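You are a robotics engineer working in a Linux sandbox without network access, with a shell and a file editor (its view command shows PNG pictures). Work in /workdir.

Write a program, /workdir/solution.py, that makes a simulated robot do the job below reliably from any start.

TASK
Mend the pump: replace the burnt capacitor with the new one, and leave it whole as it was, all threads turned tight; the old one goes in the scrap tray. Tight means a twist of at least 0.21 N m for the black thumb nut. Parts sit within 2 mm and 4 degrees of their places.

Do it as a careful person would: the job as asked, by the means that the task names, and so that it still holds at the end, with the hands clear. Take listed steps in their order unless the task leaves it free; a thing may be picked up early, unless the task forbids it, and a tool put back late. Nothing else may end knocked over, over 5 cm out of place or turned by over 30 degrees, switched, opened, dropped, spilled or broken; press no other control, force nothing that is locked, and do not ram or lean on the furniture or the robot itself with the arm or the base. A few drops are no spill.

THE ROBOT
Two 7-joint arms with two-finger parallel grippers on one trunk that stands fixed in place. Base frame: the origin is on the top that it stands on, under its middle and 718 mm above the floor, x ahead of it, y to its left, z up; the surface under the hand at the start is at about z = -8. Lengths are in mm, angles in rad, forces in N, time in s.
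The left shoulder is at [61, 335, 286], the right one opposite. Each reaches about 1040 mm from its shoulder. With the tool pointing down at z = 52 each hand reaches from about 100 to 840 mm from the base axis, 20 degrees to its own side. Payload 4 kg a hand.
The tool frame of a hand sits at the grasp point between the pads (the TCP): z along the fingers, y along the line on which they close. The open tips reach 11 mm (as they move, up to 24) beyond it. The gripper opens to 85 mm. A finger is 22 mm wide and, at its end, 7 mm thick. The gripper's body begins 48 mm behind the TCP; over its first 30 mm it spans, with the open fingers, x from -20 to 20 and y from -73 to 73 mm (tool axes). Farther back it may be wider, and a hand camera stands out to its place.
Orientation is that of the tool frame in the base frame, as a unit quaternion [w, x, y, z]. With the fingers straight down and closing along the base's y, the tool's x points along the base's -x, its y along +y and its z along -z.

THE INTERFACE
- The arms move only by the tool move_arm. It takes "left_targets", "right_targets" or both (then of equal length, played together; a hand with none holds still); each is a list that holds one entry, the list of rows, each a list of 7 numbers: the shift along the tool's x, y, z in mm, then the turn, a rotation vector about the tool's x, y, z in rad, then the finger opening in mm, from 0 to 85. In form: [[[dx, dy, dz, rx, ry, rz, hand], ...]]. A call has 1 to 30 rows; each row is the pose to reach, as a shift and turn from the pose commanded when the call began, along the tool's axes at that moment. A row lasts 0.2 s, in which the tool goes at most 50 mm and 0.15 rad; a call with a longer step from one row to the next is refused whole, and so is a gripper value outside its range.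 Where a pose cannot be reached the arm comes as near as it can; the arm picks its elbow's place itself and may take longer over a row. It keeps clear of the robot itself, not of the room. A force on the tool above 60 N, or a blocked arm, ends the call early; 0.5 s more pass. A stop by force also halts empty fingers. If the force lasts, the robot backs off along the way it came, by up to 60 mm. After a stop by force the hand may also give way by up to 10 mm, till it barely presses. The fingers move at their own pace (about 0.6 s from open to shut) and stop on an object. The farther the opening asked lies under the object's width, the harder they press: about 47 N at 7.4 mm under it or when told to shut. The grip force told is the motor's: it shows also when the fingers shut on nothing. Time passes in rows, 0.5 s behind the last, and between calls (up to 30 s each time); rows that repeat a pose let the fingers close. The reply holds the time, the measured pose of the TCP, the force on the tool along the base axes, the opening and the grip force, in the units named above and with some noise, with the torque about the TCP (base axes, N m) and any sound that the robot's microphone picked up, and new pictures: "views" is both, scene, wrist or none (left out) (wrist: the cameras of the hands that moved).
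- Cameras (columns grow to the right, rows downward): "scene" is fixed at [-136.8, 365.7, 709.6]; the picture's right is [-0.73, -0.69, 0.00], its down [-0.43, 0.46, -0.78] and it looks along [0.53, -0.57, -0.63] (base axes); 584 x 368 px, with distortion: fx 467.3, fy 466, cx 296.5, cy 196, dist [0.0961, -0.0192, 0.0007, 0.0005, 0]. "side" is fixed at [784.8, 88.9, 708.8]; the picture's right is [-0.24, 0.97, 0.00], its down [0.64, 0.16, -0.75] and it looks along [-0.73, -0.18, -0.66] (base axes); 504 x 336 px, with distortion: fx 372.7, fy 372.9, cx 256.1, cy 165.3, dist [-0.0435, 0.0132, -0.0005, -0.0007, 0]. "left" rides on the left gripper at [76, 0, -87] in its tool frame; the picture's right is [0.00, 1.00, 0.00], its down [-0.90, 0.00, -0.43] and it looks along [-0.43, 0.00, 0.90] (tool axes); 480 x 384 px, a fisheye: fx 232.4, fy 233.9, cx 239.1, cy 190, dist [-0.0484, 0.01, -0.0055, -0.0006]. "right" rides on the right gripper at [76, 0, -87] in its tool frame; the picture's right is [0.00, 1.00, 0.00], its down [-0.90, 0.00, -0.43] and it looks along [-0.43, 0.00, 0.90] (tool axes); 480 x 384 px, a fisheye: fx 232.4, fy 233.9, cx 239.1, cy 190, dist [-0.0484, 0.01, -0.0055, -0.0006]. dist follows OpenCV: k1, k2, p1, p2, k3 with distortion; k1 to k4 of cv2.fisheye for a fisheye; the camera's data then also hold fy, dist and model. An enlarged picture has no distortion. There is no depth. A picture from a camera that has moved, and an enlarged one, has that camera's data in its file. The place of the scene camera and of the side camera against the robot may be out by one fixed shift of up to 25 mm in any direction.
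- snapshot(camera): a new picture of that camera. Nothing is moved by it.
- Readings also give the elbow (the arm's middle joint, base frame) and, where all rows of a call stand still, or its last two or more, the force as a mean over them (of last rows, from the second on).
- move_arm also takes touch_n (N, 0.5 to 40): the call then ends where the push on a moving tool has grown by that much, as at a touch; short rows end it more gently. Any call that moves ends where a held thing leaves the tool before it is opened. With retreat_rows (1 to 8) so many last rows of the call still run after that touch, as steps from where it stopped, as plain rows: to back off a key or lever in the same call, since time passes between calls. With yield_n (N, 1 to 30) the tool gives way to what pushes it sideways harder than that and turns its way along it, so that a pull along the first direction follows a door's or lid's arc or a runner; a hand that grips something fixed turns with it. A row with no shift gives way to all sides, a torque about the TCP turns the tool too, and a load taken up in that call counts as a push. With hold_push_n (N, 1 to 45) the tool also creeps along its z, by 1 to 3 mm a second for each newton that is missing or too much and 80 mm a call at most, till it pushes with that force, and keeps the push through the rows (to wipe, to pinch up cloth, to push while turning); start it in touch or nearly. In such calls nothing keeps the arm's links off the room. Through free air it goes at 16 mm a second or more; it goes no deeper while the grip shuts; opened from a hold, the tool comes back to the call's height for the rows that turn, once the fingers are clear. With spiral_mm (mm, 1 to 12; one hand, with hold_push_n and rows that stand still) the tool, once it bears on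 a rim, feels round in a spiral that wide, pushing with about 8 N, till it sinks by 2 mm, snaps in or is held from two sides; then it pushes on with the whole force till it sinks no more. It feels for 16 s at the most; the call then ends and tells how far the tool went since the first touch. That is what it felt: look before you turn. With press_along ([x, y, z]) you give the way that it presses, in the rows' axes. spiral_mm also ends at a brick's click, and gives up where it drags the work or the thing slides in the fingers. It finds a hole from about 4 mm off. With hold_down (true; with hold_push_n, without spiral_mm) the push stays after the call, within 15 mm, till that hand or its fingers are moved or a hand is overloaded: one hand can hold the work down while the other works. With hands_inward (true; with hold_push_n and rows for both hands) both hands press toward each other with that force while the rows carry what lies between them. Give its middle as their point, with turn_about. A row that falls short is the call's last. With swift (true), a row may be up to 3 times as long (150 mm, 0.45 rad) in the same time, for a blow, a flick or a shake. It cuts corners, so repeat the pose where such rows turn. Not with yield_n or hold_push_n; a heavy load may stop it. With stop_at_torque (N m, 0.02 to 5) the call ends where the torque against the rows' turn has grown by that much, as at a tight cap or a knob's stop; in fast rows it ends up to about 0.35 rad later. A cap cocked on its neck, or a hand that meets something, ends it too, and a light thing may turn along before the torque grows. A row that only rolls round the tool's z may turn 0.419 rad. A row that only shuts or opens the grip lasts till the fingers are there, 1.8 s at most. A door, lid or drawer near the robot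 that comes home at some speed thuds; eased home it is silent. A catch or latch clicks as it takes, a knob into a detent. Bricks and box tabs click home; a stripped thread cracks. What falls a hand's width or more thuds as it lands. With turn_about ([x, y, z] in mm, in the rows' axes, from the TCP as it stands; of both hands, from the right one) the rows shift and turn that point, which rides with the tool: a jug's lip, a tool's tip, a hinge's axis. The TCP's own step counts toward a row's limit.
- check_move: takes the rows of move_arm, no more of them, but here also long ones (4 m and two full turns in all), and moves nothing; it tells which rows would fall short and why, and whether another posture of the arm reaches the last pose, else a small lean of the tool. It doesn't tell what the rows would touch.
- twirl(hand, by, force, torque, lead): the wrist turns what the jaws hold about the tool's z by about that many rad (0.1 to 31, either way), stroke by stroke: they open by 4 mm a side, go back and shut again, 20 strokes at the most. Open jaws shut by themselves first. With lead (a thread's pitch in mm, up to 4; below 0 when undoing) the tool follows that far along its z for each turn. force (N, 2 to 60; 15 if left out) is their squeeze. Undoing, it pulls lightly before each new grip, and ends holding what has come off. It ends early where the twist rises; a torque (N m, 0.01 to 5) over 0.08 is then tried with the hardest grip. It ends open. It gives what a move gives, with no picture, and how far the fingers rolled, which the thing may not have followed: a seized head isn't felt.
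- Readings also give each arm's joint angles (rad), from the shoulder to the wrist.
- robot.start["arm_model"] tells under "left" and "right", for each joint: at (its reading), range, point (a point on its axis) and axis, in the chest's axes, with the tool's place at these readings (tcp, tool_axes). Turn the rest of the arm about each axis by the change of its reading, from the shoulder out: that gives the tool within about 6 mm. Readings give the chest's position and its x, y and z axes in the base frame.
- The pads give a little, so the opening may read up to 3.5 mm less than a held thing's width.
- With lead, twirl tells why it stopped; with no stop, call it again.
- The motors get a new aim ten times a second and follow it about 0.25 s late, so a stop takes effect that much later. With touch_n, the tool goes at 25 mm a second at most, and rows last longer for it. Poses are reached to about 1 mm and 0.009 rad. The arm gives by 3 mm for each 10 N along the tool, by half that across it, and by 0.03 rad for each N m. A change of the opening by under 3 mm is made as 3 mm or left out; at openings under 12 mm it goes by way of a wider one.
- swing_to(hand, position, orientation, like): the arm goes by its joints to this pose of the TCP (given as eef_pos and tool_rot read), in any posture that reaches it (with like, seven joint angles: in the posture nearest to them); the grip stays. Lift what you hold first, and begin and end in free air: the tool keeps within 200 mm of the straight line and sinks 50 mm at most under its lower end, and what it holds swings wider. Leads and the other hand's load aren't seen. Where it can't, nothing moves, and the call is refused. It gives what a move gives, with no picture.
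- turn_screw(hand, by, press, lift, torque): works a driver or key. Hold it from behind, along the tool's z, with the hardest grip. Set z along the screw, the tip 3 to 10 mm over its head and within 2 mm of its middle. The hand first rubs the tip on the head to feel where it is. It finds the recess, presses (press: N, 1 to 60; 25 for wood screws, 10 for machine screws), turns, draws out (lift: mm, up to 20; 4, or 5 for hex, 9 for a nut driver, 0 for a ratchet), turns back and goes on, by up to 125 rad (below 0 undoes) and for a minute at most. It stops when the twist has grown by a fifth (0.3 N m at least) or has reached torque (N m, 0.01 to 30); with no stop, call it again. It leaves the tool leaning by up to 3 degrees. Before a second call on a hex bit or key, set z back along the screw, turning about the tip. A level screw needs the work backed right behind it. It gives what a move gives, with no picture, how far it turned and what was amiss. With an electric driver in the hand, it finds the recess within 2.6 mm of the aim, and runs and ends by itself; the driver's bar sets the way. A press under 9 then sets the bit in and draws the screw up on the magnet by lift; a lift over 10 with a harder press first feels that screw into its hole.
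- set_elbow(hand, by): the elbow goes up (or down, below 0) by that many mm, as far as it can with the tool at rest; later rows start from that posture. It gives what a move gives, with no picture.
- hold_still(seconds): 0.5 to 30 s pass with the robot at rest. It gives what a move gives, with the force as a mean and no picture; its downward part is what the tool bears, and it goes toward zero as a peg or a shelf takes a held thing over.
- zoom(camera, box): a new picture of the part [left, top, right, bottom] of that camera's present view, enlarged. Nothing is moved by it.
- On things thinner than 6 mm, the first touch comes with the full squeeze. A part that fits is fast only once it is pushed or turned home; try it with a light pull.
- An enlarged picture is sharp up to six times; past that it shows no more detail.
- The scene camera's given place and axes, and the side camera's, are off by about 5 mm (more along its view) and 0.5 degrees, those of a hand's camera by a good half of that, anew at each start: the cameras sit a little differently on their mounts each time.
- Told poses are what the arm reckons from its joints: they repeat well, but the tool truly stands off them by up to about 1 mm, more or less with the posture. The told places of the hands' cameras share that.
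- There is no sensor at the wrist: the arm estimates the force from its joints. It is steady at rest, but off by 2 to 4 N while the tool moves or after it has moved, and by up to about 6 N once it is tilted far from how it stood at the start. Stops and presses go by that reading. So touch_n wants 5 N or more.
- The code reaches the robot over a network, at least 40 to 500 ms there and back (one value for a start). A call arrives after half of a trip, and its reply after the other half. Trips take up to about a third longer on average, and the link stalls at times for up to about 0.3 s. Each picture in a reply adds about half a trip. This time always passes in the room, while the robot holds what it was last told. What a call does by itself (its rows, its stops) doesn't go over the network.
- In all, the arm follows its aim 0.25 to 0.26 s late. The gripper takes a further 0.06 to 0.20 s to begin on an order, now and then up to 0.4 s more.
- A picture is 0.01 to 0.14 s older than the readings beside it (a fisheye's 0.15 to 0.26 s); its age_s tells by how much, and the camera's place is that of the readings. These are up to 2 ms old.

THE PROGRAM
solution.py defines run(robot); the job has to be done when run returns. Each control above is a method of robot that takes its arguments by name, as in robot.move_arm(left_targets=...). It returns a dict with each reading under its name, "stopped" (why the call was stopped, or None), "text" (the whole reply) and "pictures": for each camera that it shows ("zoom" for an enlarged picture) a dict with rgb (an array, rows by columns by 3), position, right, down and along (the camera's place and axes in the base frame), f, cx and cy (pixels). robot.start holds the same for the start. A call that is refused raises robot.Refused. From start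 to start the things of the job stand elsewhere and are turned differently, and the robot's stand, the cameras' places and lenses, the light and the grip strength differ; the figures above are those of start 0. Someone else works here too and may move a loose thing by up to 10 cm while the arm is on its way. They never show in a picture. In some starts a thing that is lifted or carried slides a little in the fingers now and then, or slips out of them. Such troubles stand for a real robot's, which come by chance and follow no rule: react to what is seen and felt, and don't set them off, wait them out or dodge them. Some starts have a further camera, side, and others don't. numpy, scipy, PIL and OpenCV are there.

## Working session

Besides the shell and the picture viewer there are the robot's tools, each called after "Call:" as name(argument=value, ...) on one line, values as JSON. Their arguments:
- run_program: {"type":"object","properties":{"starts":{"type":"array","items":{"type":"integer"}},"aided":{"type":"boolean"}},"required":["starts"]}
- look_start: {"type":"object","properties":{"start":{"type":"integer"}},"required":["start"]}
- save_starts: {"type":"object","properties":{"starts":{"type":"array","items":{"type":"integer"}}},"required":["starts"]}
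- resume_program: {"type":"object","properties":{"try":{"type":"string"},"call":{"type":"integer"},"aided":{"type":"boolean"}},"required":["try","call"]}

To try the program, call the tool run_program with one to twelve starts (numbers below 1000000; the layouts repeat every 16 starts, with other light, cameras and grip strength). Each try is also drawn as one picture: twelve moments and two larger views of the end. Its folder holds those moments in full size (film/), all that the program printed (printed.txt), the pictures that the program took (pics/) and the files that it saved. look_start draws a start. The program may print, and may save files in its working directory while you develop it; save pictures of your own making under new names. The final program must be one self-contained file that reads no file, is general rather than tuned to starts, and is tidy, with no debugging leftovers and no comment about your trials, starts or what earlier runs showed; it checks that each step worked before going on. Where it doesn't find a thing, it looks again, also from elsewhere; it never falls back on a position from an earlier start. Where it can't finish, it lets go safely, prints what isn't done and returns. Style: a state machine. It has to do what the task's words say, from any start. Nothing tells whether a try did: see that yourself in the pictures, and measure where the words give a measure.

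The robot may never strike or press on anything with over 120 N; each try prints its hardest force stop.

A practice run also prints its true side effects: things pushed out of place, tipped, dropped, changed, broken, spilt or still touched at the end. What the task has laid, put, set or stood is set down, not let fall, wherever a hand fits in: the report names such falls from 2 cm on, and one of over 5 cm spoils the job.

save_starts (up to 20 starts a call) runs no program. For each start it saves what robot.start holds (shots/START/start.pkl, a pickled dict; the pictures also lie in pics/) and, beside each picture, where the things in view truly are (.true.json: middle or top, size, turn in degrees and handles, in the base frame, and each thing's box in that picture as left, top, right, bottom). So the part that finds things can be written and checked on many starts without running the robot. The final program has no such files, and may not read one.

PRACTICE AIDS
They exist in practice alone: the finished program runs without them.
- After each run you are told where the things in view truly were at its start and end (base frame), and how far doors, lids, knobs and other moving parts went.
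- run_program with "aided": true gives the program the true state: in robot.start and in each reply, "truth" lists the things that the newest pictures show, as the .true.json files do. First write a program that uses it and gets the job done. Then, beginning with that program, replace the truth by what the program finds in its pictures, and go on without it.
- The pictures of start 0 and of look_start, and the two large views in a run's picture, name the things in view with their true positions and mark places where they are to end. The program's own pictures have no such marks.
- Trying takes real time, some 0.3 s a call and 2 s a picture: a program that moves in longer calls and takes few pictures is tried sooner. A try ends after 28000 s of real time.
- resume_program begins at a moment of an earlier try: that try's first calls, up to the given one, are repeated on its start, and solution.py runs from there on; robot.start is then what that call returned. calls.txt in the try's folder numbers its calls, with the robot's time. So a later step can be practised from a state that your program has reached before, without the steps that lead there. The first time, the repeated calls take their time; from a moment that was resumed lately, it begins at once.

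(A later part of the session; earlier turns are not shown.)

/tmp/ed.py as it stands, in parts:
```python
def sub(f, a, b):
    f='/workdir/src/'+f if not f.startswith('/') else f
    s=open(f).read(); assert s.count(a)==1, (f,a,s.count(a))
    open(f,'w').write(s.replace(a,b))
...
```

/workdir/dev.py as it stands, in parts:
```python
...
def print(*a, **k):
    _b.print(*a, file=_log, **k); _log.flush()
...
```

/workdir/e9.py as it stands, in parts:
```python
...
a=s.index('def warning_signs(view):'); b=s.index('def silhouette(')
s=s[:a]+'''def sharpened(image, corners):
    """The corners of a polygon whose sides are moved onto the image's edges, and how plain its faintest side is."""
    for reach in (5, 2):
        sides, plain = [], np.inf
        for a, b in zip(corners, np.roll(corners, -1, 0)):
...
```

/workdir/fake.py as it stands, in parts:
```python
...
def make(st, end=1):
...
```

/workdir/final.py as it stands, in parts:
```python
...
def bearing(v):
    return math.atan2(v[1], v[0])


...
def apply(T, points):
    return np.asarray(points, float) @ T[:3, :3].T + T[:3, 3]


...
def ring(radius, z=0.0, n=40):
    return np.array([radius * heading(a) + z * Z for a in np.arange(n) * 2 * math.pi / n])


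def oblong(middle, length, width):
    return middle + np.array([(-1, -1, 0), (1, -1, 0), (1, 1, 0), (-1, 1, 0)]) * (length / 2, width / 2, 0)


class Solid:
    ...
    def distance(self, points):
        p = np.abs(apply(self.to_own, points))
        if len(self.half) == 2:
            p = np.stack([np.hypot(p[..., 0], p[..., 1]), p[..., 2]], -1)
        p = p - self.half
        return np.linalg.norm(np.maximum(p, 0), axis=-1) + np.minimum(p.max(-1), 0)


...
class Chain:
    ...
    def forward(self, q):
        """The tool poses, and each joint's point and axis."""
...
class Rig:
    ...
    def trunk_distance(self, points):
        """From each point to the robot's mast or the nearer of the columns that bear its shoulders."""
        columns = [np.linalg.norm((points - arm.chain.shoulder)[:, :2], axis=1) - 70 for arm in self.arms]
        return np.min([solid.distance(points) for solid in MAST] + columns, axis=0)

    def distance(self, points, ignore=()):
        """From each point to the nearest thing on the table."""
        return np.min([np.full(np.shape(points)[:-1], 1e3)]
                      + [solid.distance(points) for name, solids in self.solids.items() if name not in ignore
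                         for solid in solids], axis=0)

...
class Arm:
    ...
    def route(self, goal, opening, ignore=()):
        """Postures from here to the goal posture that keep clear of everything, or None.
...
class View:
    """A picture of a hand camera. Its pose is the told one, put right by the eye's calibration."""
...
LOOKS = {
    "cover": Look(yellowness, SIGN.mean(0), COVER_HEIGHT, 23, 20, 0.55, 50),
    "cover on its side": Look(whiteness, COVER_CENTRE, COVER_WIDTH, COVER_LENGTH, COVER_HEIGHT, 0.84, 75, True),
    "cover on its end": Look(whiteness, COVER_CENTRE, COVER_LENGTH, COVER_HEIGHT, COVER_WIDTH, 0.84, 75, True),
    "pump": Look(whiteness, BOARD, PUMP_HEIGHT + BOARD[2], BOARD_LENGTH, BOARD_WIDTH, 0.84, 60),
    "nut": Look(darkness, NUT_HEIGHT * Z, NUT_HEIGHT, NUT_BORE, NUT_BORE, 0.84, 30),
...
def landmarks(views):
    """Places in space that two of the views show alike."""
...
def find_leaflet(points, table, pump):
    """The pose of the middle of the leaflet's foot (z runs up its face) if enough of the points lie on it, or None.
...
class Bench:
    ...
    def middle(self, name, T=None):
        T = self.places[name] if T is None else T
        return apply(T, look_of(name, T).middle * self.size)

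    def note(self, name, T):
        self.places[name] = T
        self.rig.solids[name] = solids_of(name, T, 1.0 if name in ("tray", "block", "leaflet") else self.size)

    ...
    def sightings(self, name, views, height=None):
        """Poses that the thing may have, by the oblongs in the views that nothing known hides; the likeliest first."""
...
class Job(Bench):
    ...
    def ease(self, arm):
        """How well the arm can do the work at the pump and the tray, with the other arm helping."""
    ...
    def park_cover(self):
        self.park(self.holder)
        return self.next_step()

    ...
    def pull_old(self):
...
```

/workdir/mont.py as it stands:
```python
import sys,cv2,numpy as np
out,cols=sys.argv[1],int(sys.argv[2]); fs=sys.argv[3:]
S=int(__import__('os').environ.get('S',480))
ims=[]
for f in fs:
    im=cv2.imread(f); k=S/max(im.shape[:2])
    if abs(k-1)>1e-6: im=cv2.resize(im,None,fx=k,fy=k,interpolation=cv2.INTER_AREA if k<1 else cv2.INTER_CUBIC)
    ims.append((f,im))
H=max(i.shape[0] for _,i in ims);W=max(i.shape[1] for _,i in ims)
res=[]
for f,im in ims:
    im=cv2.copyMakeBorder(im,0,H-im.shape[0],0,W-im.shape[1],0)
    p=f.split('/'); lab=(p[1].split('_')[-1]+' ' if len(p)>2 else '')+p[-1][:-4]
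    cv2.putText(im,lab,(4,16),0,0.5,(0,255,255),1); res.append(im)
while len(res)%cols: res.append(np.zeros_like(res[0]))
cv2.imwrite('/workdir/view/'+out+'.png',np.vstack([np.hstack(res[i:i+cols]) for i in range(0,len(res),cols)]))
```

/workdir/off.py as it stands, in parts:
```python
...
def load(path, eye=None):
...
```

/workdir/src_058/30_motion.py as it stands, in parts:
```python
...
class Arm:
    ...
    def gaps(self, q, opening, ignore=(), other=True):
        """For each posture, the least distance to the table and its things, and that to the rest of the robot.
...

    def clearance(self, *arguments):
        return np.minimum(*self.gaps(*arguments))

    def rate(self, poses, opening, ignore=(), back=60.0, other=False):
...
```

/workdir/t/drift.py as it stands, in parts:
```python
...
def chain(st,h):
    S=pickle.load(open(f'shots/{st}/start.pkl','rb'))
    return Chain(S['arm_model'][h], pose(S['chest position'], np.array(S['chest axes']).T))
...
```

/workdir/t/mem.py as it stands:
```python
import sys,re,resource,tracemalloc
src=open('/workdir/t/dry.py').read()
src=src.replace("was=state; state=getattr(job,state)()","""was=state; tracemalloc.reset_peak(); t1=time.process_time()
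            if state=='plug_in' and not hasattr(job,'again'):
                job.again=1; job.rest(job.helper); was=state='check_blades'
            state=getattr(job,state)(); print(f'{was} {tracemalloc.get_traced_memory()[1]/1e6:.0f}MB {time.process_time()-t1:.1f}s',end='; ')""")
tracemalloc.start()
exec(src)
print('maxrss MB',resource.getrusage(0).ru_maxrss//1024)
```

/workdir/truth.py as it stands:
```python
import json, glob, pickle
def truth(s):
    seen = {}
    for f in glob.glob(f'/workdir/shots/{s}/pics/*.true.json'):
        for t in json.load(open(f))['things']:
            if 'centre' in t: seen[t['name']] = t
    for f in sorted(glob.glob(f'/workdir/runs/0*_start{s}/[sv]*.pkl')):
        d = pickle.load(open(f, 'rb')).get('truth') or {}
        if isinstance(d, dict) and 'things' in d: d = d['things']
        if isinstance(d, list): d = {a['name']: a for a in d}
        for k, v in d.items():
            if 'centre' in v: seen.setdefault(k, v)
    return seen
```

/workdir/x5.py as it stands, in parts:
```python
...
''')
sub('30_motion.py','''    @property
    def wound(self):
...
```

```bash
cd /workdir && cat > e10.py <<'EOF'
from ed import sub
sub("30_motion.py", '''    def clearance(self, *arguments):
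        return np.minimum(*self.gaps(*arguments))
''', '''    def clearance(self, q, *arguments):
        """The lesser of the two gaps; reckoned in batches, for thousands of postures at once would fill the memory."""
        return np.concatenate([np.minimum(*self.gaps(q[k:k + 100], *arguments)) for k in range(0, len(q), 100)])
''')
EOF
PYTHONPATH=. python3 e10.py; awk 'length>120' src/*.py; grep -n "clearance(" src/*.py; export OMP_NUM_THREADS=1; python3 t/mem.py 1 & python3 t/mem.py 4 > /tmp/m4.txt; wait; cat /tmp/m4.txt; sed -n 1,91p src/55_find.py
```

```text
src/30_motion.py:136:    def clearance(self, q, *arguments):
src/30_motion.py:148:            free = np.minimum(*(self.clearance(p, opening, ignore, other) for p in (q[fit], q_back)))
src/30_motion.py:313:        ends, end_gaps = self.chain.forward(stops[:2])[0], self.clearance(stops[:2], opening, ignore)
src/30_motion.py:321:            return path if np.all(self.clearance(path, opening, ignore) >= wanted) else None
src/70_bench.py:365:            best = arm.clearance(arm.chain.solve(poses, arm.joints)[0], arm.width).clip(None, 10).round().argmax()
measure 57MB 7.4s; unscrew 54MB 0.2s; park_nut 58MB 1.3s; take_cover 57MB 0.6s; park_cover 82MB 1.5s; pull_old 59MB 5.4s; scrap_old 59MB 0.9s; check_tray 61MB 1.0s; pick_new 61MB 2.7s; relay_new 65MB 4.1s; pick_new 61MB 2.9s; hand_over 60MB 2.6s; check_blades 54MB 0.4s; check_blades 86MB 7.5s; plug_in 59MB 0.8s; press_home 50MB 0.1s; take_cover 55MB 0.7s; fit_cover 57MB 0.6s; take_nut 55MB 0.4s; start_nut 56MB 0.7s; 1 1 right {'l': 8, 'r': 8} 385 42s nut [ 44. 151.] cover [ 344. -111.] press [14.  6.] z[-0.  -0.7 -0.7] RELAY right 55 to [  93. -124.    3.] meet [410. -43. 198.] TROUBLE tighten: the nut is not tight yet @['tighten']
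maxrss MB 204
measure 57MB 11.3s; unscrew 53MB 0.2s; park_nut 57MB 1.0s; take_cover 57MB 0.5s; park_cover 80MB 3.1s; pull_old 61MB 2.4s; scrap_old 58MB 1.0s; check_tray 59MB 0.6s; pick_new 61MB 2.6s; relay_new 65MB 3.4s; pick_new 61MB 2.6s; hand_over 63MB 2.9s; check_blades 54MB 0.4s; check_blades 86MB 7.6s; plug_in 59MB 1.7s; press_home 50MB 0.1s; take_cover 57MB 0.8s; fit_cover 61MB 1.4s; take_nut 57MB 0.6s; start_nut 55MB 0.6s; 4 1 left {'r': 8, 'l': 8} 453 45s nut [177.  -6.] cover [ 49. 547.] press [ -6. -16.] z[ 0.4  0.9 -0.4] RELAY right 64 to [158. 151.   1.] meet [118.  27. 217.] TROUBLE tighten: the nut is not tight yet @['tighten']
maxrss MB 209


# ---------------------------------------------------------------- searching wide pictures

# What each thing shows from above: the quality by which a patch of it stands out; that patch's middle, its height
# over the floor, its length and width, and how much of that oblong it fills; the radius of a close look; and
# whether the thing's z axis then lies level.
Look = collections.namedtuple("Look", "quality middle height length width fill radius lies", defaults=[False])
LOOKS = {
    "cover": Look(yellowness, SIGN.mean(0), COVER_HEIGHT, 23, 20, 0.55, 50),
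    "cover on its side": Look(whiteness, COVER_CENTRE, COVER_WIDTH, COVER_LENGTH, COVER_HEIGHT, 0.84, 75, True),
    "cover on its end": Look(whiteness, COVER_CENTRE, COVER_LENGTH, COVER_HEIGHT, COVER_WIDTH, 0.84, 75, True),
    "pump": Look(whiteness, BOARD, PUMP_HEIGHT + BOARD[2], BOARD_LENGTH, BOARD_WIDTH, 0.84, 60),
    "nut": Look(darkness, NUT_HEIGHT * Z, NUT_HEIGHT, NUT_BORE, NUT_BORE, 0.84, 30),
    "nut on edge": Look(sharpness, 12 * Z, 12, 36, 28, 0.8, 30),
    "new": Look(whiteness, 23 * Z, CAN_RADIUS, 52, 30, 0.84, 45, True),
    "old": Look(brownness, 23 * Z, CAN_RADIUS, 52, 30, 0.84, 45, True),
    "tray": Look(redness, 21 * Z, 21, 102, 92, 0.84, 130),
    "block": Look(brownness, 9 * Z, 9, 66, 66, 0.84, 60),
}


def look_of(name, T):
    return LOOKS["cover on its side" if name == "cover" and tipped(T) else name]


def patches(view, look, height, size):
    """The patches (x, y, yaw) with that look that stand out of the picture, once for each level that shows them."""
    image, found = look.quality(view), []
    for level in np.arange(*np.percentile(image, [20, 99.99]), 0.04):
        for outline in outlines(image > level, 12):
            points = np.float32(view.at_height(outline[:, 0], height)[:, :2])
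            middle, sides, angle = cv2.minAreaRect(points)
            if (np.abs(np.log(np.sort(sides) / (look.width, look.length) / size + 1e-9)).max() < 0.22
                    and abs(cv2.contourArea(points) / np.prod(sides) - look.fill) <= 0.16):
                found.append((*middle, math.radians(angle + 90 * (sides[1] > sides[0]))))
    return np.reshape(found, (-1, 3))


def candidates(votes, height, radius):
    """Groups each view's patches into poses, and tells how plain each is; those that views agree on count most."""
    weights = np.array([(np.linalg.norm(own[:, :2] - vote[:2], axis=1) < 0.8 * radius).sum() ** -0.5
                        for own in votes for vote in own])
    votes, found = np.vstack(votes), []
    while weights.any() and len(found) < 8:
        near = (np.linalg.norm(votes[:, None, :2] - votes[:, :2], axis=-1) < radius) * weights
        group = near[near.sum(1).argmax()]
        yaw = np.angle(np.exp(4j * votes[:, 2]) @ group) / 4
        yaw += math.pi / 2 * (np.cos(2 * (votes[:, 2] - yaw)) @ group < 0)
        found.append((upright([*group @ votes[:, :2] / group.sum(), height], yaw), group.sum()))
        weights = weights * (group == 0)
    return found


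def landmarks(views):
    """Places in space that two of the views show alike."""
    sift, seen, places = cv2.SIFT_create(contrastThreshold=0.03), [], [np.zeros((0, 3))]
    for view in views:
        keys, looks = sift.detectAndCompute(cv2.cvtColor(view.rgb, cv2.COLOR_RGB2GRAY), None)
        if len(keys) > 1:
            seen.append((view.pose[:3, 3], view.rays([key.pt for key in keys]), looks))
    for (a, a_rays, a_looks), (b, b_rays, b_looks) in itertools.combinations(seen, 2):
        pairs = [(m.queryIdx, m.trainIdx) for m, n in cv2.BFMatcher().knnMatch(a_looks, b_looks, k=2)
                 if m.distance < 0.85 * n.distance]
        i, k = np.reshape(pairs, (-1, 2)).astype(int).T
        u, v = a_rays[i], b_rays[k]
        normal = np.cross(u, v)
        square = (normal ** 2).sum(1) + 1e-9
        s, t = ((np.cross(b - a, w) * normal).sum(1) / square for w in (v, u))
        p, q = a + s[:, None] * u, b + t[:, None] * v
        places.append((p + q)[(square > 0.02) & (np.minimum(s, t) > 120) & (np.linalg.norm(p - q, axis=1) < 9)] / 2)
    return np.vstack(places)


def find_leaflet(points, table, pump):
    """The pose of the middle of the leaflet's foot (z runs up its face) if enough of the points lie on it, or None.

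    It leans back and faces the pump."""
    points = points[np.unique(points // 12, axis=0, return_index=True)[1]]
    most, leaflet = 12, None
    for yaw in np.radians(np.arange(0, 360, 2)) if len(points) else ():
        T = upright((*pump[:2], table), yaw)
        along, depth, height = apply(inverse(T), points).T
        foot = depth - height * math.tan(LEAFLET_LEAN)
        near = (np.abs(foot[:, None] - foot) < 9) & (np.abs(along[:, None] - along) < 0.7 * LEAFLET_WIDTH)
        near &= (foot > 50) & (np.abs(along) < LEAFLET_WIDTH)
        group = near[near.sum(1).argmax()]
        if group.sum() > most:
            middle = np.percentile(along[group], [2, 98]).mean()
            most, leaflet = group.sum(), T @ shift(middle, foot[group].mean()) @ spin(-LEAFLET_LEAN * X)
    return leaflet
```

```bash
cd /workdir && P=runs/058_start335/pics; ls $P | grep zoom.png | tr '\n' ' '; F=$(ls $P/*_zoom.png | awk -F/ '{split($NF,a,"_"); if (a[1]>=125) print}' | head -24); S=210 python3 mont.py c335 6 $F
```

```text
030_zoom.png 040_zoom.png 042_zoom.png 045_zoom.png 047_zoom.png 051_zoom.png 053_zoom.png 055_zoom.png 058_zoom.png 067_zoom.png 069_zoom.png 072_zoom.png 074_zoom.png 076_zoom.png 080_zoom.png 082_zoom.png 085_zoom.png 087_zoom.png 088_zoom.png 129_zoom.png 137_zoom.png 139_zoom.png 141_zoom.png 150_zoom.png 159_zoom.png 183_zoom.png 197_zoom.png 198_zoom.png 203_zoom.png 210_zoom.png 217_zoom.png 218_zoom.png 222_zoom.png 226_zoom.png 235_zoom.png 238_zoom.png 239_zoom.png 245_zoom.png 247_zoom.png 264_zoom.png 268_zoom.png 276_zoom.png 278_zoom.png 294_zoom.png 296_zoom.png 303_zoom.png 306_zoom.png 313_zoom.png 315_zoom.png 326_zoom.png 328_zoom.png 337_zoom.png 339_zoom.png 433_zoom.png 434_zoom.png 
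```

View /workdir/view/c335.png

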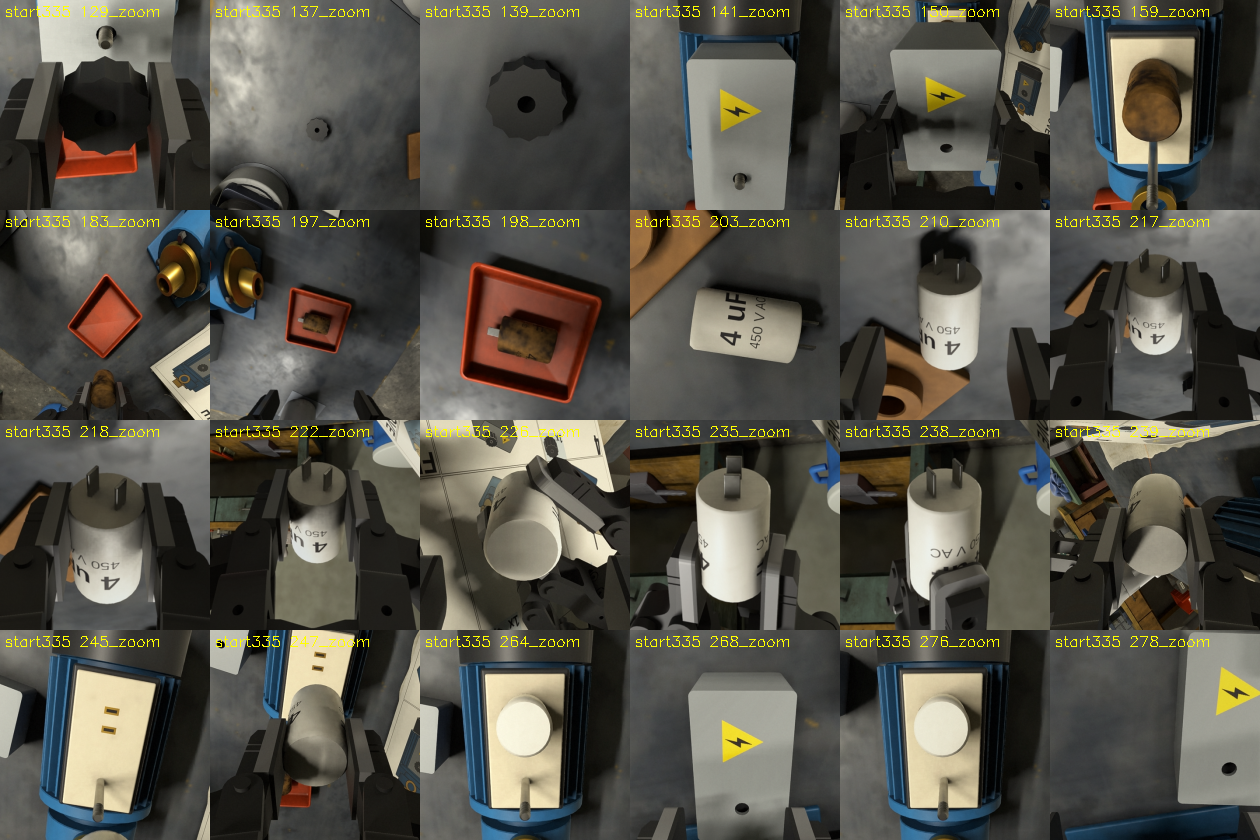

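Call:
run_program(starts=[337,339,341,342,343,344,345,346,347,348,349,350])

```text
start 337: the program ran to its end; ended at 1027 s after 350 calls; force stops 0; side effects: none; picture: runs/059_start337/film.png
truly, at the start (base frame, mm): blue water pump middle [223.0, 41.0, 86.0], turned -84.0 degrees; grey terminal cover middle [222.0, 53.0, 138.0], turned -84.0 degrees; new capacitor middle [220.0, 168.0, 9.0], turned -69.0 degrees; black thumb nut middle [224.0, 31.0, 177.0], turned -61.0 degrees; scrap tray top [247.0, -156.0, -1.0], turned -52.0 degrees; water pump leaflet middle [461.0, 74.0, 121.0], turned -81.0 degrees; spares block middle [206.0, 248.0, 5.0], turned -54.0 degrees; scrap tray middle [247.0, -156.0, 7.0], turned -52.0 degrees; work cloth middle [578.0, 315.0, -4.0], its own corners [[237.0, 662.0, -3.0], [416.0, -134.0, -5.0], [878.0, 4.0, -5.0], [751.0, 729.0, -4.0]], 100% lying open; ball bearing middle [687.0, 407.0, 57.0], turned -81.0 degrees
truly, at the end (base frame, mm): blue water pump middle [223.0, 40.0, 86.0], turned -85.0 degrees; grey terminal cover middle [222.0, 52.0, 138.0], turned -85.0 degrees; new capacitor middle [221.0, 69.0, 132.0], turned -85.0 degrees; black thumb nut middle [224.0, 30.0, 176.0], turned 28.0 degrees; burnt capacitor middle [246.0, -155.0, 13.0], turned -143.0 degrees; scrap tray top [247.0, -156.0, -1.0], turned -52.0 degrees
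truly, parts that move: red side cutters handle turns from 0 (shut) to 38 (open) degrees: -0 at the start, -0 to -0 on the way, -0 at the end; orange side cutters handle turns from 0 (shut) to 38 (open) degrees: 0 at the start, 0 to 0 on the way, 0 at the end

start 339: the program ran to its end; ended at 958 s after 349 calls; force stops 0; side effects: none; picture: runs/059_start339/film.png
truly, at the start (base frame, mm): blue water pump middle [125.0, -3.0, 89.0], turned -104.0 degrees; grey terminal cover middle [128.0, 10.0, 145.0], turned -104.0 degrees; new capacitor middle [282.0, 221.0, 11.0], turned 134.0 degrees; black thumb nut middle [123.0, -13.0, 185.0], turned 63.0 degrees; scrap tray top [183.0, -240.0, -2.0], turned -73.0 degrees; water pump leaflet middle [468.0, -89.0, 117.0], turned -102.0 degrees; scrap tray middle [183.0, -240.0, 7.0], turned -73.0 degrees; spares block middle [263.0, 165.0, 4.0], turned -92.0 degrees
truly, at the end (base frame, mm): blue water pump middle [125.0, -3.0, 89.0], turned -104.0 degrees; grey terminal cover middle [128.0, 9.0, 145.0], turned -104.0 degrees; new capacitor middle [133.0, 27.0, 139.0], turned -104.0 degrees; black thumb nut middle [123.0, -13.0, 185.0], turned 55.0 degrees; burnt capacitor middle [184.0, -243.0, 12.0], turned 167.0 degrees; scrap tray top [183.0, -240.0, -2.0], turned -73.0 degrees
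truly, parts that move: red side cutters handle turns from 0 (shut) to 38 (open) degrees: -0 at the start, -0 to -0 on the way, -0 at the end; orange side cutters handle turns from 0 (shut) to 38 (open) degrees: 0 at the start, 0 to 0 on the way, 0 at the end

start 341: the program ran to its end; ended at 996 s after 356 calls; force stops 0; side effects: none; picture: runs/059_start341/film.png
truly, at the start (base frame, mm): blue water pump middle [153.0, -109.0, 86.0], turned -68.0 degrees; grey terminal cover middle [148.0, -98.0, 141.0], turned -68.0 degrees; new capacitor middle [307.0, 75.0, 6.0], turned -143.0 degrees; black thumb nut middle [157.0, -119.0, 183.0], turned -100.0 degrees; scrap tray top [303.0, -297.0, -5.0], turned -81.0 degrees; water pump leaflet middle [474.0, -90.0, 115.0], turned -85.0 degrees; scrap tray middle [303.0, -297.0, 4.0], turned -81.0 degrees
truly, at the end (base frame, mm): blue water pump middle [153.0, -110.0, 86.0], turned -68.0 degrees; grey terminal cover middle [149.0, -98.0, 141.0], turned -68.0 degrees; new capacitor middle [142.0, -82.0, 135.0], turned -68.0 degrees; black thumb nut middle [157.0, -120.0, 181.0], turned 66.0 degrees; burnt capacitor middle [306.0, -290.0, 10.0], turned 9.0 degrees; scrap tray top [303.0, -297.0, -5.0], turned -81.0 degrees
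truly, parts that move: red side cutters handle turns from 0 (shut) to 38 (open) degrees: -0 at the start, -0 to -0 on the way, -0 at the end; orange side cutters handle turns from 0 (shut) to 38 (open) degrees: 0 at the start, 0 to 0 on the way, 0 at the end

start 342: the program ran to its end; ended at 1079 s after 348 calls; force stops 0; side effects: none; picture: runs/059_start342/film.png
truly, at the start (base frame, mm): blue water pump middle [149.0, 31.0, 91.0], turned -105.0 degrees; grey terminal cover middle [152.0, 43.0, 149.0], turned -105.0 degrees; new capacitor middle [373.0, 149.0, 8.0], turned 145.0 degrees; black thumb nut middle [146.0, 20.0, 190.0], turned -10.0 degrees; scrap tray top [243.0, -222.0, -4.0], turned -73.0 degrees; water pump leaflet middle [453.0, -42.0, 122.0], turned -100.0 degrees; spares block middle [277.0, 188.0, 3.0], turned -112.0 degrees; work cloth middle [643.0, 146.0, -7.0], its own corners [[436.0, 586.0, -6.0], [342.0, -224.0, -7.0], [823.0, -247.0, -7.0], [943.0, 480.0, -6.0]], 100% lying open
truly, at the end (base frame, mm): blue water pump middle [149.0, 30.0, 91.0], turned -105.0 degrees; grey terminal cover middle [152.0, 43.0, 148.0], turned -105.0 degrees; new capacitor middle [157.0, 60.0, 141.0], turned 74.0 degrees; black thumb nut middle [146.0, 19.0, 189.0], turned 62.0 degrees; burnt capacitor middle [248.0, -227.0, 12.0], turned -133.0 degrees; scrap tray top [243.0, -222.0, -4.0], turned -73.0 degrees
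truly, parts that move: red side cutters handle turns from 0 (shut) to 38 (open) degrees: -0 at the start, -0 to -0 on the way, -0 at the end; orange side cutters handle turns from 0 (shut) to 38 (open) degrees: 0 at the start, 0 to 0 on the way, 0 at the end

start 343: the program ran to its end; ended at 1151 s after 391 calls; force stops 0; side effects: none; picture: runs/059_start343/film.png
truly, at the start (base frame, mm): blue water pump middle [267.0, -32.0, 90.0], turned -98.0 degrees; grey terminal cover middle [269.0, -19.0, 145.0], turned -98.0 degrees; new capacitor middle [245.0, 219.0, 11.0], turned 132.0 degrees; black thumb nut middle [266.0, -42.0, 185.0], turned -98.0 degrees; scrap tray top [286.0, -289.0, -2.0], turned -58.0 degrees; water pump leaflet middle [477.0, -10.0, 118.0], turned -80.0 degrees; scrap tray middle [286.0, -289.0, 7.0], turned -58.0 degrees; spares block middle [210.0, 161.0, 4.0], turned -99.0 degrees
truly, at the end (base frame, mm): blue water pump middle [268.0, -32.0, 90.0], turned -98.0 degrees; grey terminal cover middle [270.0, -20.0, 145.0], turned -98.0 degrees; new capacitor middle [272.0, -2.0, 139.0], turned 82.0 degrees; black thumb nut middle [266.0, -43.0, 185.0], turned 51.0 degrees; burnt capacitor middle [290.0, -290.0, 13.0], turned -118.0 degrees; scrap tray top [286.0, -289.0, -2.0], turned -58.0 degrees
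truly, parts that move: red side cutters handle turns from 0 (shut) to 38 (open) degrees: 0 at the start, 0 to 0 on the way, 0 at the end; orange side cutters handle turns from 0 (shut) to 38 (open) degrees: 0 at the start, 0 to 0 on the way, 0 at the end

start 344: the program ran to its end; ended at 402 s after 140 calls; force stops 0; side effects: none; picture: runs/059_start344/film.png
truly, at the start (base frame, mm): blue water pump middle [131.0, 16.0, 97.0], turned 87.0 degrees; grey terminal cover middle [130.0, 3.0, 155.0], turned 87.0 degrees; new capacitor middle [-9.0, -88.0, 14.0], turned -93.0 degrees; black thumb nut middle [132.0, 28.0, 196.0], turned -95.0 degrees; scrap tray top [15.0, 203.0, 2.0], turned 90.0 degrees
truly, at the end (base frame, mm): blue water pump middle [131.0, 16.0, 97.0], turned 87.0 degrees; grey terminal cover middle [-49.0, -243.0, 31.0], turned -150.0 degrees; new capacitor middle [-9.0, -88.0, 14.0], turned -93.0 degrees; black thumb nut middle [132.0, -184.0, 7.0], turned -60.0 degrees; burnt capacitor middle [129.0, -15.0, 148.0], turned 87.0 degrees; scrap tray top [15.0, 203.0, 2.0], turned 90.0 degrees; spares block middle [41.0, -194.0, 9.0], turned 124.0 degrees; water pump leaflet middle [-210.0, 4.0, 125.0], turned 91.0 degrees; work cloth middle [-360.0, -218.0, -1.0], its own corners [[-70.0, -609.0, 0.0], [-138.0, 204.0, -1.0], [-614.0, 131.0, -1.0], [-588.0, -605.0, 0.0]], 100% lying open; ball bearing middle [-481.0, -296.0, 67.0], turned 91.0 degrees; part wound stator middle [-480.0, -294.0, 61.0], turned 91.0 degrees
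park_cover: the left arm has no free way
pull_old: the left arm has no free way
pull_old: the left arm has no free way
pull_old: the left arm has no free way
pull_old: the left arm has no free way
pull_old: the left arm has no free way
pull_old: the left arm has no free way
pull_old: the left arm has no free way
pull_old: the left arm has no free way
Not done: the old capacitor is not in the scrap tray; the new capacitor is not fitted; the cover is not on; the nut is not tight

start 345: the program ran to its end; ended at 983 s after 345 calls; force stops 0; side effects: none; picture: runs/059_start345/film.png
truly, at the start (base frame, mm): blue water pump middle [192.0, -43.0, 88.0], turned -98.0 degrees; grey terminal cover middle [194.0, -31.0, 142.0], turned -98.0 degrees; new capacitor middle [289.0, 163.0, 12.0], turned 76.0 degrees; black thumb nut middle [191.0, -54.0, 180.0], turned -98.0 degrees; scrap tray top [254.0, -263.0, -1.0], turned -104.0 degrees; water pump leaflet middle [461.0, 10.0, 120.0], turned -77.0 degrees; scrap tray middle [254.0, -263.0, 9.0], turned -104.0 degrees
truly, at the end (base frame, mm): blue water pump middle [192.0, -43.0, 88.0], turned -98.0 degrees; grey terminal cover middle [194.0, -32.0, 142.0], turned -98.0 degrees; new capacitor middle [196.0, -14.0, 135.0], turned 83.0 degrees; black thumb nut middle [190.0, -54.0, 180.0], turned 35.0 degrees; burnt capacitor middle [254.0, -267.0, 14.0], turned -14.0 degrees; scrap tray top [254.0, -263.0, -1.0], turned -104.0 degrees
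truly, parts that move: red side cutters handle turns from 0 (shut) to 38 (open) degrees: 0 at the start, 0 to 0 on the way, 0 at the end; orange side cutters handle turns from 0 (shut) to 38 (open) degrees: -0 at the start, -0 to -0 on the way, -0 at the end

start 346: the program ran to its end; ended at 1023 s after 376 calls; force stops 0; side effects: none; picture: runs/059_start346/film.png
truly, at the start (base frame, mm): blue water pump middle [259.0, 15.0, 91.0], turned -108.0 degrees; grey terminal cover middle [263.0, 26.0, 145.0], turned -108.0 degrees; new capacitor middle [290.0, 211.0, 13.0], turned -10.0 degrees; black thumb nut middle [256.0, 5.0, 184.0], turned -108.0 degrees; scrap tray top [260.0, -241.0, 3.0], turned -85.0 degrees; water pump leaflet middle [471.0, -9.0, 126.0], turned -91.0 degrees; scrap tray middle [260.0, -241.0, 12.0], turned -85.0 degrees
truly, at the end (base frame, mm): blue water pump middle [260.0, 14.0, 91.0], turned -108.0 degrees; grey terminal cover middle [264.0, 25.0, 145.0], turned -108.0 degrees; new capacitor middle [269.0, 42.0, 139.0], turned -108.0 degrees; black thumb nut middle [257.0, 4.0, 184.0], turned -37.0 degrees; burnt capacitor middle [258.0, -245.0, 17.0], turned 155.0 degrees; scrap tray top [260.0, -241.0, 3.0], turned -85.0 degrees
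truly, parts that move: red side cutters handle turns from 0 (shut) to 38 (open) degrees: -0 at the start, -0 to -0 on the way, -0 at the end; orange side cutters handle turns from 0 (shut) to 38 (open) degrees: -0 at the start, -0 to -0 on the way, -0 at the end

start 347: the program ran to its end; ended at 1130 s after 455 calls; force stops 0; side effects: none; picture: runs/059_start347/film.png
truly, at the start (base frame, mm): blue water pump middle [194.0, -153.0, 94.0], turned -13.0 degrees; grey terminal cover middle [181.0, -150.0, 149.0], turned -13.0 degrees; new capacitor middle [303.0, 78.0, 13.0], turned -19.0 degrees; black thumb nut middle [204.0, -156.0, 188.0], turned -13.0 degrees; scrap tray top [314.0, -347.0, 2.0], turned -62.0 degrees; water pump leaflet middle [483.0, -113.0, 126.0], turned -77.0 degrees; scrap tray middle [314.0, -347.0, 10.0], turned -62.0 degrees
truly, at the end (base frame, mm): blue water pump middle [194.0, -153.0, 94.0], turned -12.0 degrees; grey terminal cover middle [182.0, -150.0, 149.0], turned -12.0 degrees; new capacitor middle [165.0, -146.0, 142.0], turned -14.0 degrees; black thumb nut middle [205.0, -155.0, 188.0], turned 166.0 degrees; burnt capacitor middle [311.0, -349.0, 17.0], turned 59.0 degrees; scrap tray top [314.0, -347.0, 2.0], turned -62.0 degrees
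truly, parts that move: red side cutters handle turns from 0 (shut) to 38 (open) degrees: -0 at the start, -0 to -0 on the way, -0 at the end; orange side cutters handle turns from 0 (shut) to 38 (open) degrees: 0 at the start, 0 to 0 on the way, 0 at the end
fit_cover: the cover does not go in

start 348: the program ran to its end; ended at 868 s after 339 calls; force stops 0; side effects: none; picture: runs/059_start348/film.png
truly, at the start (base frame, mm): blue water pump middle [205.0, -75.0, 94.0], turned -90.0 degrees; grey terminal cover middle [205.0, -63.0, 149.0], turned -90.0 degrees; new capacitor middle [155.0, 151.0, 17.0], turned 155.0 degrees; black thumb nut middle [205.0, -86.0, 190.0], turned 106.0 degrees; scrap tray top [298.0, -288.0, 3.0], turned -52.0 degrees; water pump leaflet middle [469.0, -48.0, 131.0], turned -77.0 degrees; scrap tray middle [298.0, -288.0, 12.0], turned -52.0 degrees
truly, at the end (base frame, mm): blue water pump middle [205.0, -76.0, 94.0], turned -90.0 degrees; grey terminal cover middle [205.0, -63.0, 149.0], turned -90.0 degrees; new capacitor middle [205.0, -46.0, 142.0], turned -90.0 degrees; black thumb nut middle [205.0, -86.0, 188.0], turned 105.0 degrees; burnt capacitor middle [300.0, -292.0, 18.0], turned 68.0 degrees; scrap tray top [298.0, -288.0, 3.0], turned -52.0 degrees
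truly, parts that move: red side cutters handle turns from 0 (shut) to 38 (open) degrees: -0 at the start, -0 to -0 on the way, -0 at the end; orange side cutters handle turns from 0 (shut) to 38 (open) degrees: -0 at the start, -0 to -0 on the way, -0 at the end

start 349: the program ran to its end; ended at 1122 s after 371 calls; force stops 0; side effects: none; picture: runs/059_start349/film.png
truly, at the start (base frame, mm): blue water pump middle [234.0, 30.0, 95.0], turned -110.0 degrees; grey terminal cover middle [239.0, 42.0, 150.0], turned -110.0 degrees; new capacitor middle [207.0, 297.0, 13.0], turned 86.0 degrees; black thumb nut middle [231.0, 20.0, 190.0], turned -110.0 degrees; scrap tray top [288.0, -216.0, 3.0], turned -97.0 degrees; water pump leaflet middle [476.0, 34.0, 125.0], turned -84.0 degrees; scrap tray middle [288.0, -216.0, 12.0], turned -97.0 degrees
truly, at the end (base frame, mm): blue water pump middle [234.0, 29.0, 95.0], turned -109.0 degrees; grey terminal cover middle [238.0, 41.0, 150.0], turned -109.0 degrees; new capacitor middle [244.0, 58.0, 145.0], turned 71.0 degrees; black thumb nut middle [231.0, 19.0, 190.0], turned -87.0 degrees; burnt capacitor middle [307.0, -223.0, 18.0], turned 157.0 degrees; scrap tray top [289.0, -215.0, 3.0], turned -97.0 degrees
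truly, parts that move: red side cutters handle turns from 0 (shut) to 38 (open) degrees: -0 at the start, -0 to -0 on the way, -0 at the end
plug_in: the new capacitor has rolled in the fingers

start 350: the program ran to its end; ended at 1115 s after 378 calls; force stops 1, the hardest at 60 N; side effects: none; picture: runs/059_start350/film.png
truly, at the start (base frame, mm): blue water pump middle [225.0, -174.0, 94.0], turned -74.0 degrees; grey terminal cover middle [221.0, -161.0, 150.0], turned -74.0 degrees; new capacitor middle [340.0, 173.0, 12.0], turned 49.0 degrees; black thumb nut middle [228.0, -184.0, 190.0], turned -74.0 degrees; scrap tray top [226.0, -419.0, 1.0], turned -73.0 degrees; water pump leaflet middle [456.0, -208.0, 130.0], turned -95.0 degrees; scrap tray middle [226.0, -419.0, 11.0], turned -73.0 degrees
truly, at the end (base frame, mm): blue water pump middle [225.0, -174.0, 94.0], turned -74.0 degrees; grey terminal cover middle [222.0, -162.0, 150.0], turned -74.0 degrees; new capacitor middle [217.0, -144.0, 143.0], turned -74.0 degrees; black thumb nut middle [228.0, -184.0, 190.0], turned 46.0 degrees; burnt capacitor middle [226.0, -401.0, 16.0], turned 168.0 degrees; scrap tray top [226.0, -418.0, 1.0], turned -73.0 degrees
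truly, parts that move: red side cutters handle turns from 0 (shut) to 38 (open) degrees: -0 at the start, -0 to -0 on the way, -0 at the end; orange side cutters handle turns from 0 (shut) to 38 (open) degrees: 0 at the start, 0 to 0 on the way, 0 at the end
```

View /workdir/runs/059_start344/film.png

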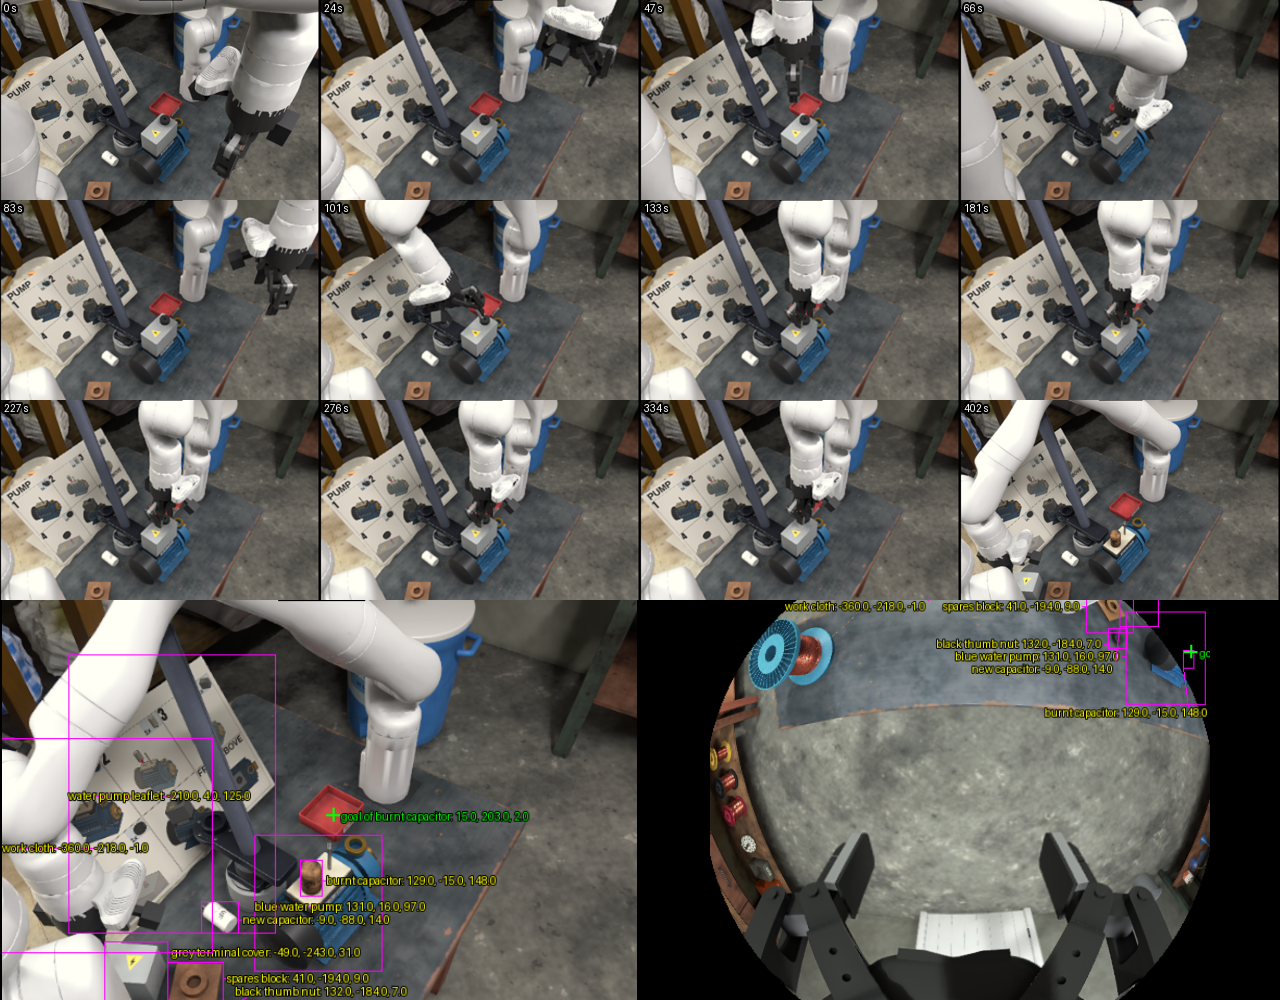

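```bash
cd /workdir && sed -n 1,60p fake.py | cut -c1-200; cat runs/059_start344/pics/003_right.json; cat > t/r344.py <<'EOF'
import sys; sys.path.insert(0,'/workdir')
from fake2 import *
import json,glob
from PIL import Image
np.set_printoptions(precision=1,suppress=True,linewidth=200)
def surveyed(run):
    st=int(run.split('start')[-1])
    r,job=make(st%16); rig=job.rig; views=[]
    for f in sorted(glob.glob(f'{run}/pics/*_left.png')+glob.glob(f'{run}/pics/*_right.png')):
        p=json.load(open(f[:-4]+'.json')); p['rgb']=np.array(Image.open(f).convert('RGB'))
        views.append(View(p,rig.arms['right' in f.split('/')[-1]].eye))
    job.views=views
    rig.footprints=rig.footprints[:24]+list(apply(job.places['pump'], oblong(-10 * X, 220, 108))[:, :2])
    new=job.places['new']
    for n in ('tray','block','leaflet','new'): job.places.pop(n); rig.solids.pop(n)
    points=landmarks(views)
    free = np.minimum(rig.distance(points, ("leaflet",)), rig.trunk_distance(points)) > 30
    leaflet = find_leaflet(points[free & (np.abs(points[:, 2] - 140) < 125)], rig.table, job.middle("pump"))
    if leaflet is not None:
        job.note("leaflet", leaflet); rig.footprints += list(apply(leaflet, list(itertools.product((-180, 180), (0,), (0, 280))))[:, :2])
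    for name in ("tray", "block", "new"):
        for T in job.sightings(name, views, rig.table + LOOKS[name].height)[:1]:
            job.note(name, T); rig.footprints += list((job.middle(name) + ring(LOOKS[name].width / 2, n=8))[:, :2])
    return r,job
if __name__=='__main__':
    for run in sys.argv[1:]:
        r,job=surveyed(run)
        print(run,{k:(T[:2,3].round().tolist(),round(math.degrees(bearing(T[:3,0])))) for k,T in job.places.items() if k in('leaflet','tray','block','new')})
EOF
export OMP_NUM_THREADS=1; python3 t/r344.py runs/059_start344 runs/058_start328 runs/054_start312
```

```text
# kinematic stand-in for the robot, for dry runs of the planning
import sys; sys.path.insert(0,'/workdir')
from off import *
import truth as _t, time
G = Job.measure.__globals__
def layout(st):
    t = {}
    for s in (st + 48, st + 32, st + 16, st):
        t.update({k: v for k, v in _t.truth(s).items() if 'centre' in v})
    for f in glob.glob(f'runs/*_start{st}/*.pkl'):
        if 's2' in f or 's3' in f or 'survey' in f:
            for k, v in pickle.load(open(f, 'rb')).get('truth', {}).items(): t.setdefault(k, v)
    return t
class Fake:
    class Refused(Exception): pass
    def __init__(s, st):
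        s.start = pickle.load(open(f'shots/{st}/start.pkl', 'rb')); S = s.start
        chest = pose(S['chest position'], np.array(S['chest axes']).T)
        s.c = {h: Chain(S['arm_model'][h], chest) for h in HANDS}
        s.q = {h: np.array(S[h + '_joint angles']) for h in HANDS}; s.w = {h: 85.0 for h in HANDS}; s.f = {h: 0 for h in HANDS}
        s.aim = {h: s.c[h].forward(s.q[h])[0][0] for h in HANDS}; s.thing = {h: 0 for h in HANDS}; s.t = 0; s.job = None; s.worst = (1e9,); s.state = ''
    def reply(s, stop=None, text=''):
        r = dict(stopped=stop, text=text, clock=s.t)
        for h in HANDS:
            T = s.c[h].forward(s.q[h])[0][0]
            r.update({h + '_eef_pos': T[:3, 3], h + '_tool_rot': np.roll(Rotation.from_matrix(T[:3, :3]).as_quat(), 1), h + '_joint angles': s.q[h].copy(), h + '_grip_width': s.w[h], h + '_finger_forc
                      h + '_wrist_force': np.zeros(3), h + '_moment': np.zeros(3)})
        return r
    def step(s, h, T1):
        c = s.c[h]; q = s.q[h]
        for _ in range(4):
            T, p, ax = c.forward(q); T = T[0]
            miss = np.r_[(T1[:3, 3] - T[:3, 3]) / 1000, turn_vector(T1[:3, :3] @ T[:3, :3].T)]
            if np.abs(miss).max() < 2e-5: break
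            J = np.c_[np.cross(ax[0], T[:3, 3] - p[0]) / 1000, ax[0]].T; W = np.ones(7)
            for _ in range(2):
                dq = W * (J.T @ np.linalg.solve((J * W) @ J.T + 1e-6 * np.eye(6), miss))
                over = (q + dq > c.range[:, 1]) | (q + dq < c.range[:, 0])
                if not over.any(): break
                W[over] = 1e-6
            q = np.clip(q + dq, *c.range.T)
        s.q[h] = q
        return gap(c.forward(q)[0][0], T1)
    def move_arm(s, left_targets=None, right_targets=None, **o):
        h = 'left' if left_targets else 'right'; rows = np.array((left_targets or right_targets)[0]); A = s.aim[h]
        assert len(rows) <= 30
        Ts = [A] + [nudged(A, r) for r in rows]
        for a, b in zip(Ts, Ts[1:]):
            d, an = gap(a, b)
            if d > 50 or an > 0.15: raise s.Refused(f'step {d} {an}')
        stop = None
        if 'touch_n' in o and gap(Ts[0], Ts[1])[0] < 1.6 and len(Ts) > 6: Ts = Ts[:-4]; stop = 'as was asked'
        for T in Ts[1:]:
            d, an = s.step(h, T); s.t += 0.2
            if d > 3 or an > 0.03: s.aim[h] = s.c[h].forward(s.q[h])[0][0]; return s.reply(None, 'out of reach')
        s.aim[h] = Ts[-1]; s.t += 0.6
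        s.w[h] = max(rows[-1, 6], s.thing[h]); s.f[h] = 40 if rows[-1, 6] < s.thing[h] else 0
        if not s.f[h]: s.thing[h] = 0
        return s.reply(stop)
    def set_elbow(s, hand, by):
{"position": [180.9, -129.0, 505.9], "right": [0.0018, 1.0, 0.0021], "down": [0.9023, -0.0026, 0.4311], "along": [0.4311, 0.0012, -0.9023], "f": 232.4, "cx": 239.1, "cy": 190.0, "fy": 233.9, "dist": [-0.0484, 0.01, -0.0055, -0.0006], "model": "fisheye", "age_s": 0.185}runs/059_start344 {'leaflet': ([-128.0, 4.0], 90), 'tray': ([17.0, 206.0], 90), 'block': ([44.0, -190.0], 33), 'new': ([-29.0, -86.0], 0)}
runs/058_start328 {'leaflet': ([-109.0, -10.0], 90), 'tray': ([17.0, 205.0], 89), 'block': ([45.0, -193.0], 33), 'new': ([-27.0, -90.0], 0)}
runs/054_start312 {'leaflet': ([-137.0, 4.0], 90), 'tray': ([20.0, 204.0], 89), 'block': ([46.0, -193.0], 33), 'new': ([-30.0, -91.0], 0)}
```

```bash
cd /workdir && cat > t/r344b.py <<'EOF'
import sys; sys.path.insert(0,'/workdir/t')
from r344 import *
import traceback
def stub(job):
    job.done.add('survey')
    job.recognise=lambda name,view,T: T
    job.fit=lambda name,views,T,*a: (T,1)
    job.nut_height=lambda v: 0
    G['sign_near']=lambda *a: np.zeros((3,2))
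    def cal(eye,sights,cover,size):
        eye.correction=np.full(6,1e-6); return cover,size,0
    G['calibrate']=cal
if __name__=='__main__':
  for run in sys.argv[1:]:
    r,job=surveyed(run); stub(job)
    state='measure'
    while state!='park_cover': state=getattr(job,state)()
    print(run,job.main.name,'nut',job.places['nut'][:2,3], 'q',job.main.joints)
    arm=job.main; route=arm.route
    def route2(goal,opening,ignore=()):
        p=route(goal,opening,ignore); T=arm.chain.forward(goal)[0][0]
        print('  route to',T[:3,3],goal,[float(g[0].round()) for g in arm.gaps(goal,opening,ignore)],p is not None); return p
    arm.route=route2
    for whim in (0,5,10):
        job.rig.whim=whim
        try: job.park_cover(); print('parked',job.places['cover'][:2,3]); break
        except Trouble as e: print(whim,e)
    job.rig.whim=0
    try: job.pull_old(); print('pulled')
    except Trouble as e: print(e)
EOF
export OMP_NUM_THREADS=1; python3 t/r344b.py runs/059_start344 runs/058_start328
```

```text
runs/059_start344 right nut [162. 208.] q [ 1.3  0.1 -0.   1.9  0.   1.2  0.2]
  route to [-48.  118.   98.8] [ 1.8  0.6  0.   1.8 -0.   0.8  0.3] [23.0, 7.0] True
parked [-60.1 139. ]
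  route to [129.7 -15.2 236.6] [ 1.3  0.1  0.   2.  -0.   1.   0.2] [49.0, 77.0] True
  route to [129.7 -15.2 231.6] [ 1.3  0.1  0.   2.  -0.   1.   0.2] [34.0, 76.0] True
pulled
runs/058_start328 right nut [162. 208.] q [ 1.3  0.1 -0.   1.9  0.   1.2  0.2]
  route to [-48.  118.   98.8] [ 1.8  0.6  0.   1.8 -0.   0.8  0.3] [22.0, 7.0] True
parked [-60.1 139. ]
  route to [129.7 -15.2 236.6] [ 1.3  0.1  0.   2.  -0.   1.   0.2] [49.0, 77.0] True
  route to [129.7 -15.2 231.6] [ 1.3  0.1  0.   2.  -0.   1.   0.2] [34.0, 76.0] True
pulled
```

```bash
cd /workdir && python3 - <<'EOF'
s=open('t/r344b.py').read()
s=s.replace("    state='measure'\n","    state='measure'; print([(a.name,round(job.ease(a))) for a in job.rig.arms]); job.ease=lambda a: a.name=='left'\n")
open('t/r344b.py','w').write(s)
EOF
export OMP_NUM_THREADS=1; python3 t/r344b.py runs/059_start344; for f in runs/*/log.txt; do s=${f#*start}; s=${s%/*}; if [ $((s%16)) = 8 ]; then echo -n "$(dirname ${f#runs/}):$(grep -m1 '== unscrew' $f | grep -o 'main=.') "; fi; done
```

```text
[('left', -78), ('right', -73)]
runs/059_start344 left nut [ 162. -182.] q [ 1.7  0.1  0.4  1.9 -0.   1.2  0.3]
  route to [ -48.  -242.    98.8] [1.8 0.8 0.  1.3 0.  1.  0.9] [45.0, 17.0] False
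  route to [-78.  118.   98.8] [2.1 0.3 0.  2.4 0.  0.5 2.6] [30.0, 27.0] False
0 the left arm has no free way
  route to [ -48.  -242.    98.8] [ 1.8  0.8  0.   1.3  0.   1.  -2.3] [45.0, 17.0] True
parked [ -69.  -254.1]
  route to [129.7 -15.2 236.6] [1.4 0.2 0.  1.9 0.  1.1 0.3] [49.0, 77.0] False
  route to [130.5   0.3 235.4] [ 1.3  0.   0.   2.1 -0.1  0.8  0.4] [45.0, 78.0] False
  route to [128.9 -30.6 235.4] [1.4 0.4 0.  1.7 0.  1.3 0.2] [49.0, 79.0] False
the left arm has no free way
013_start24: 015_start40:main=l 019_start40: 022_start56:main=l 023_start72:main=l 025_start104:main=l 025_start88:main=r 031_start120:main=r 037_start136:main=r 039_start152:main=r 042_start168:main=r 047_start184:main=r 051_start200:main=r 052_start216:main=r 053_start232:main=r 
```

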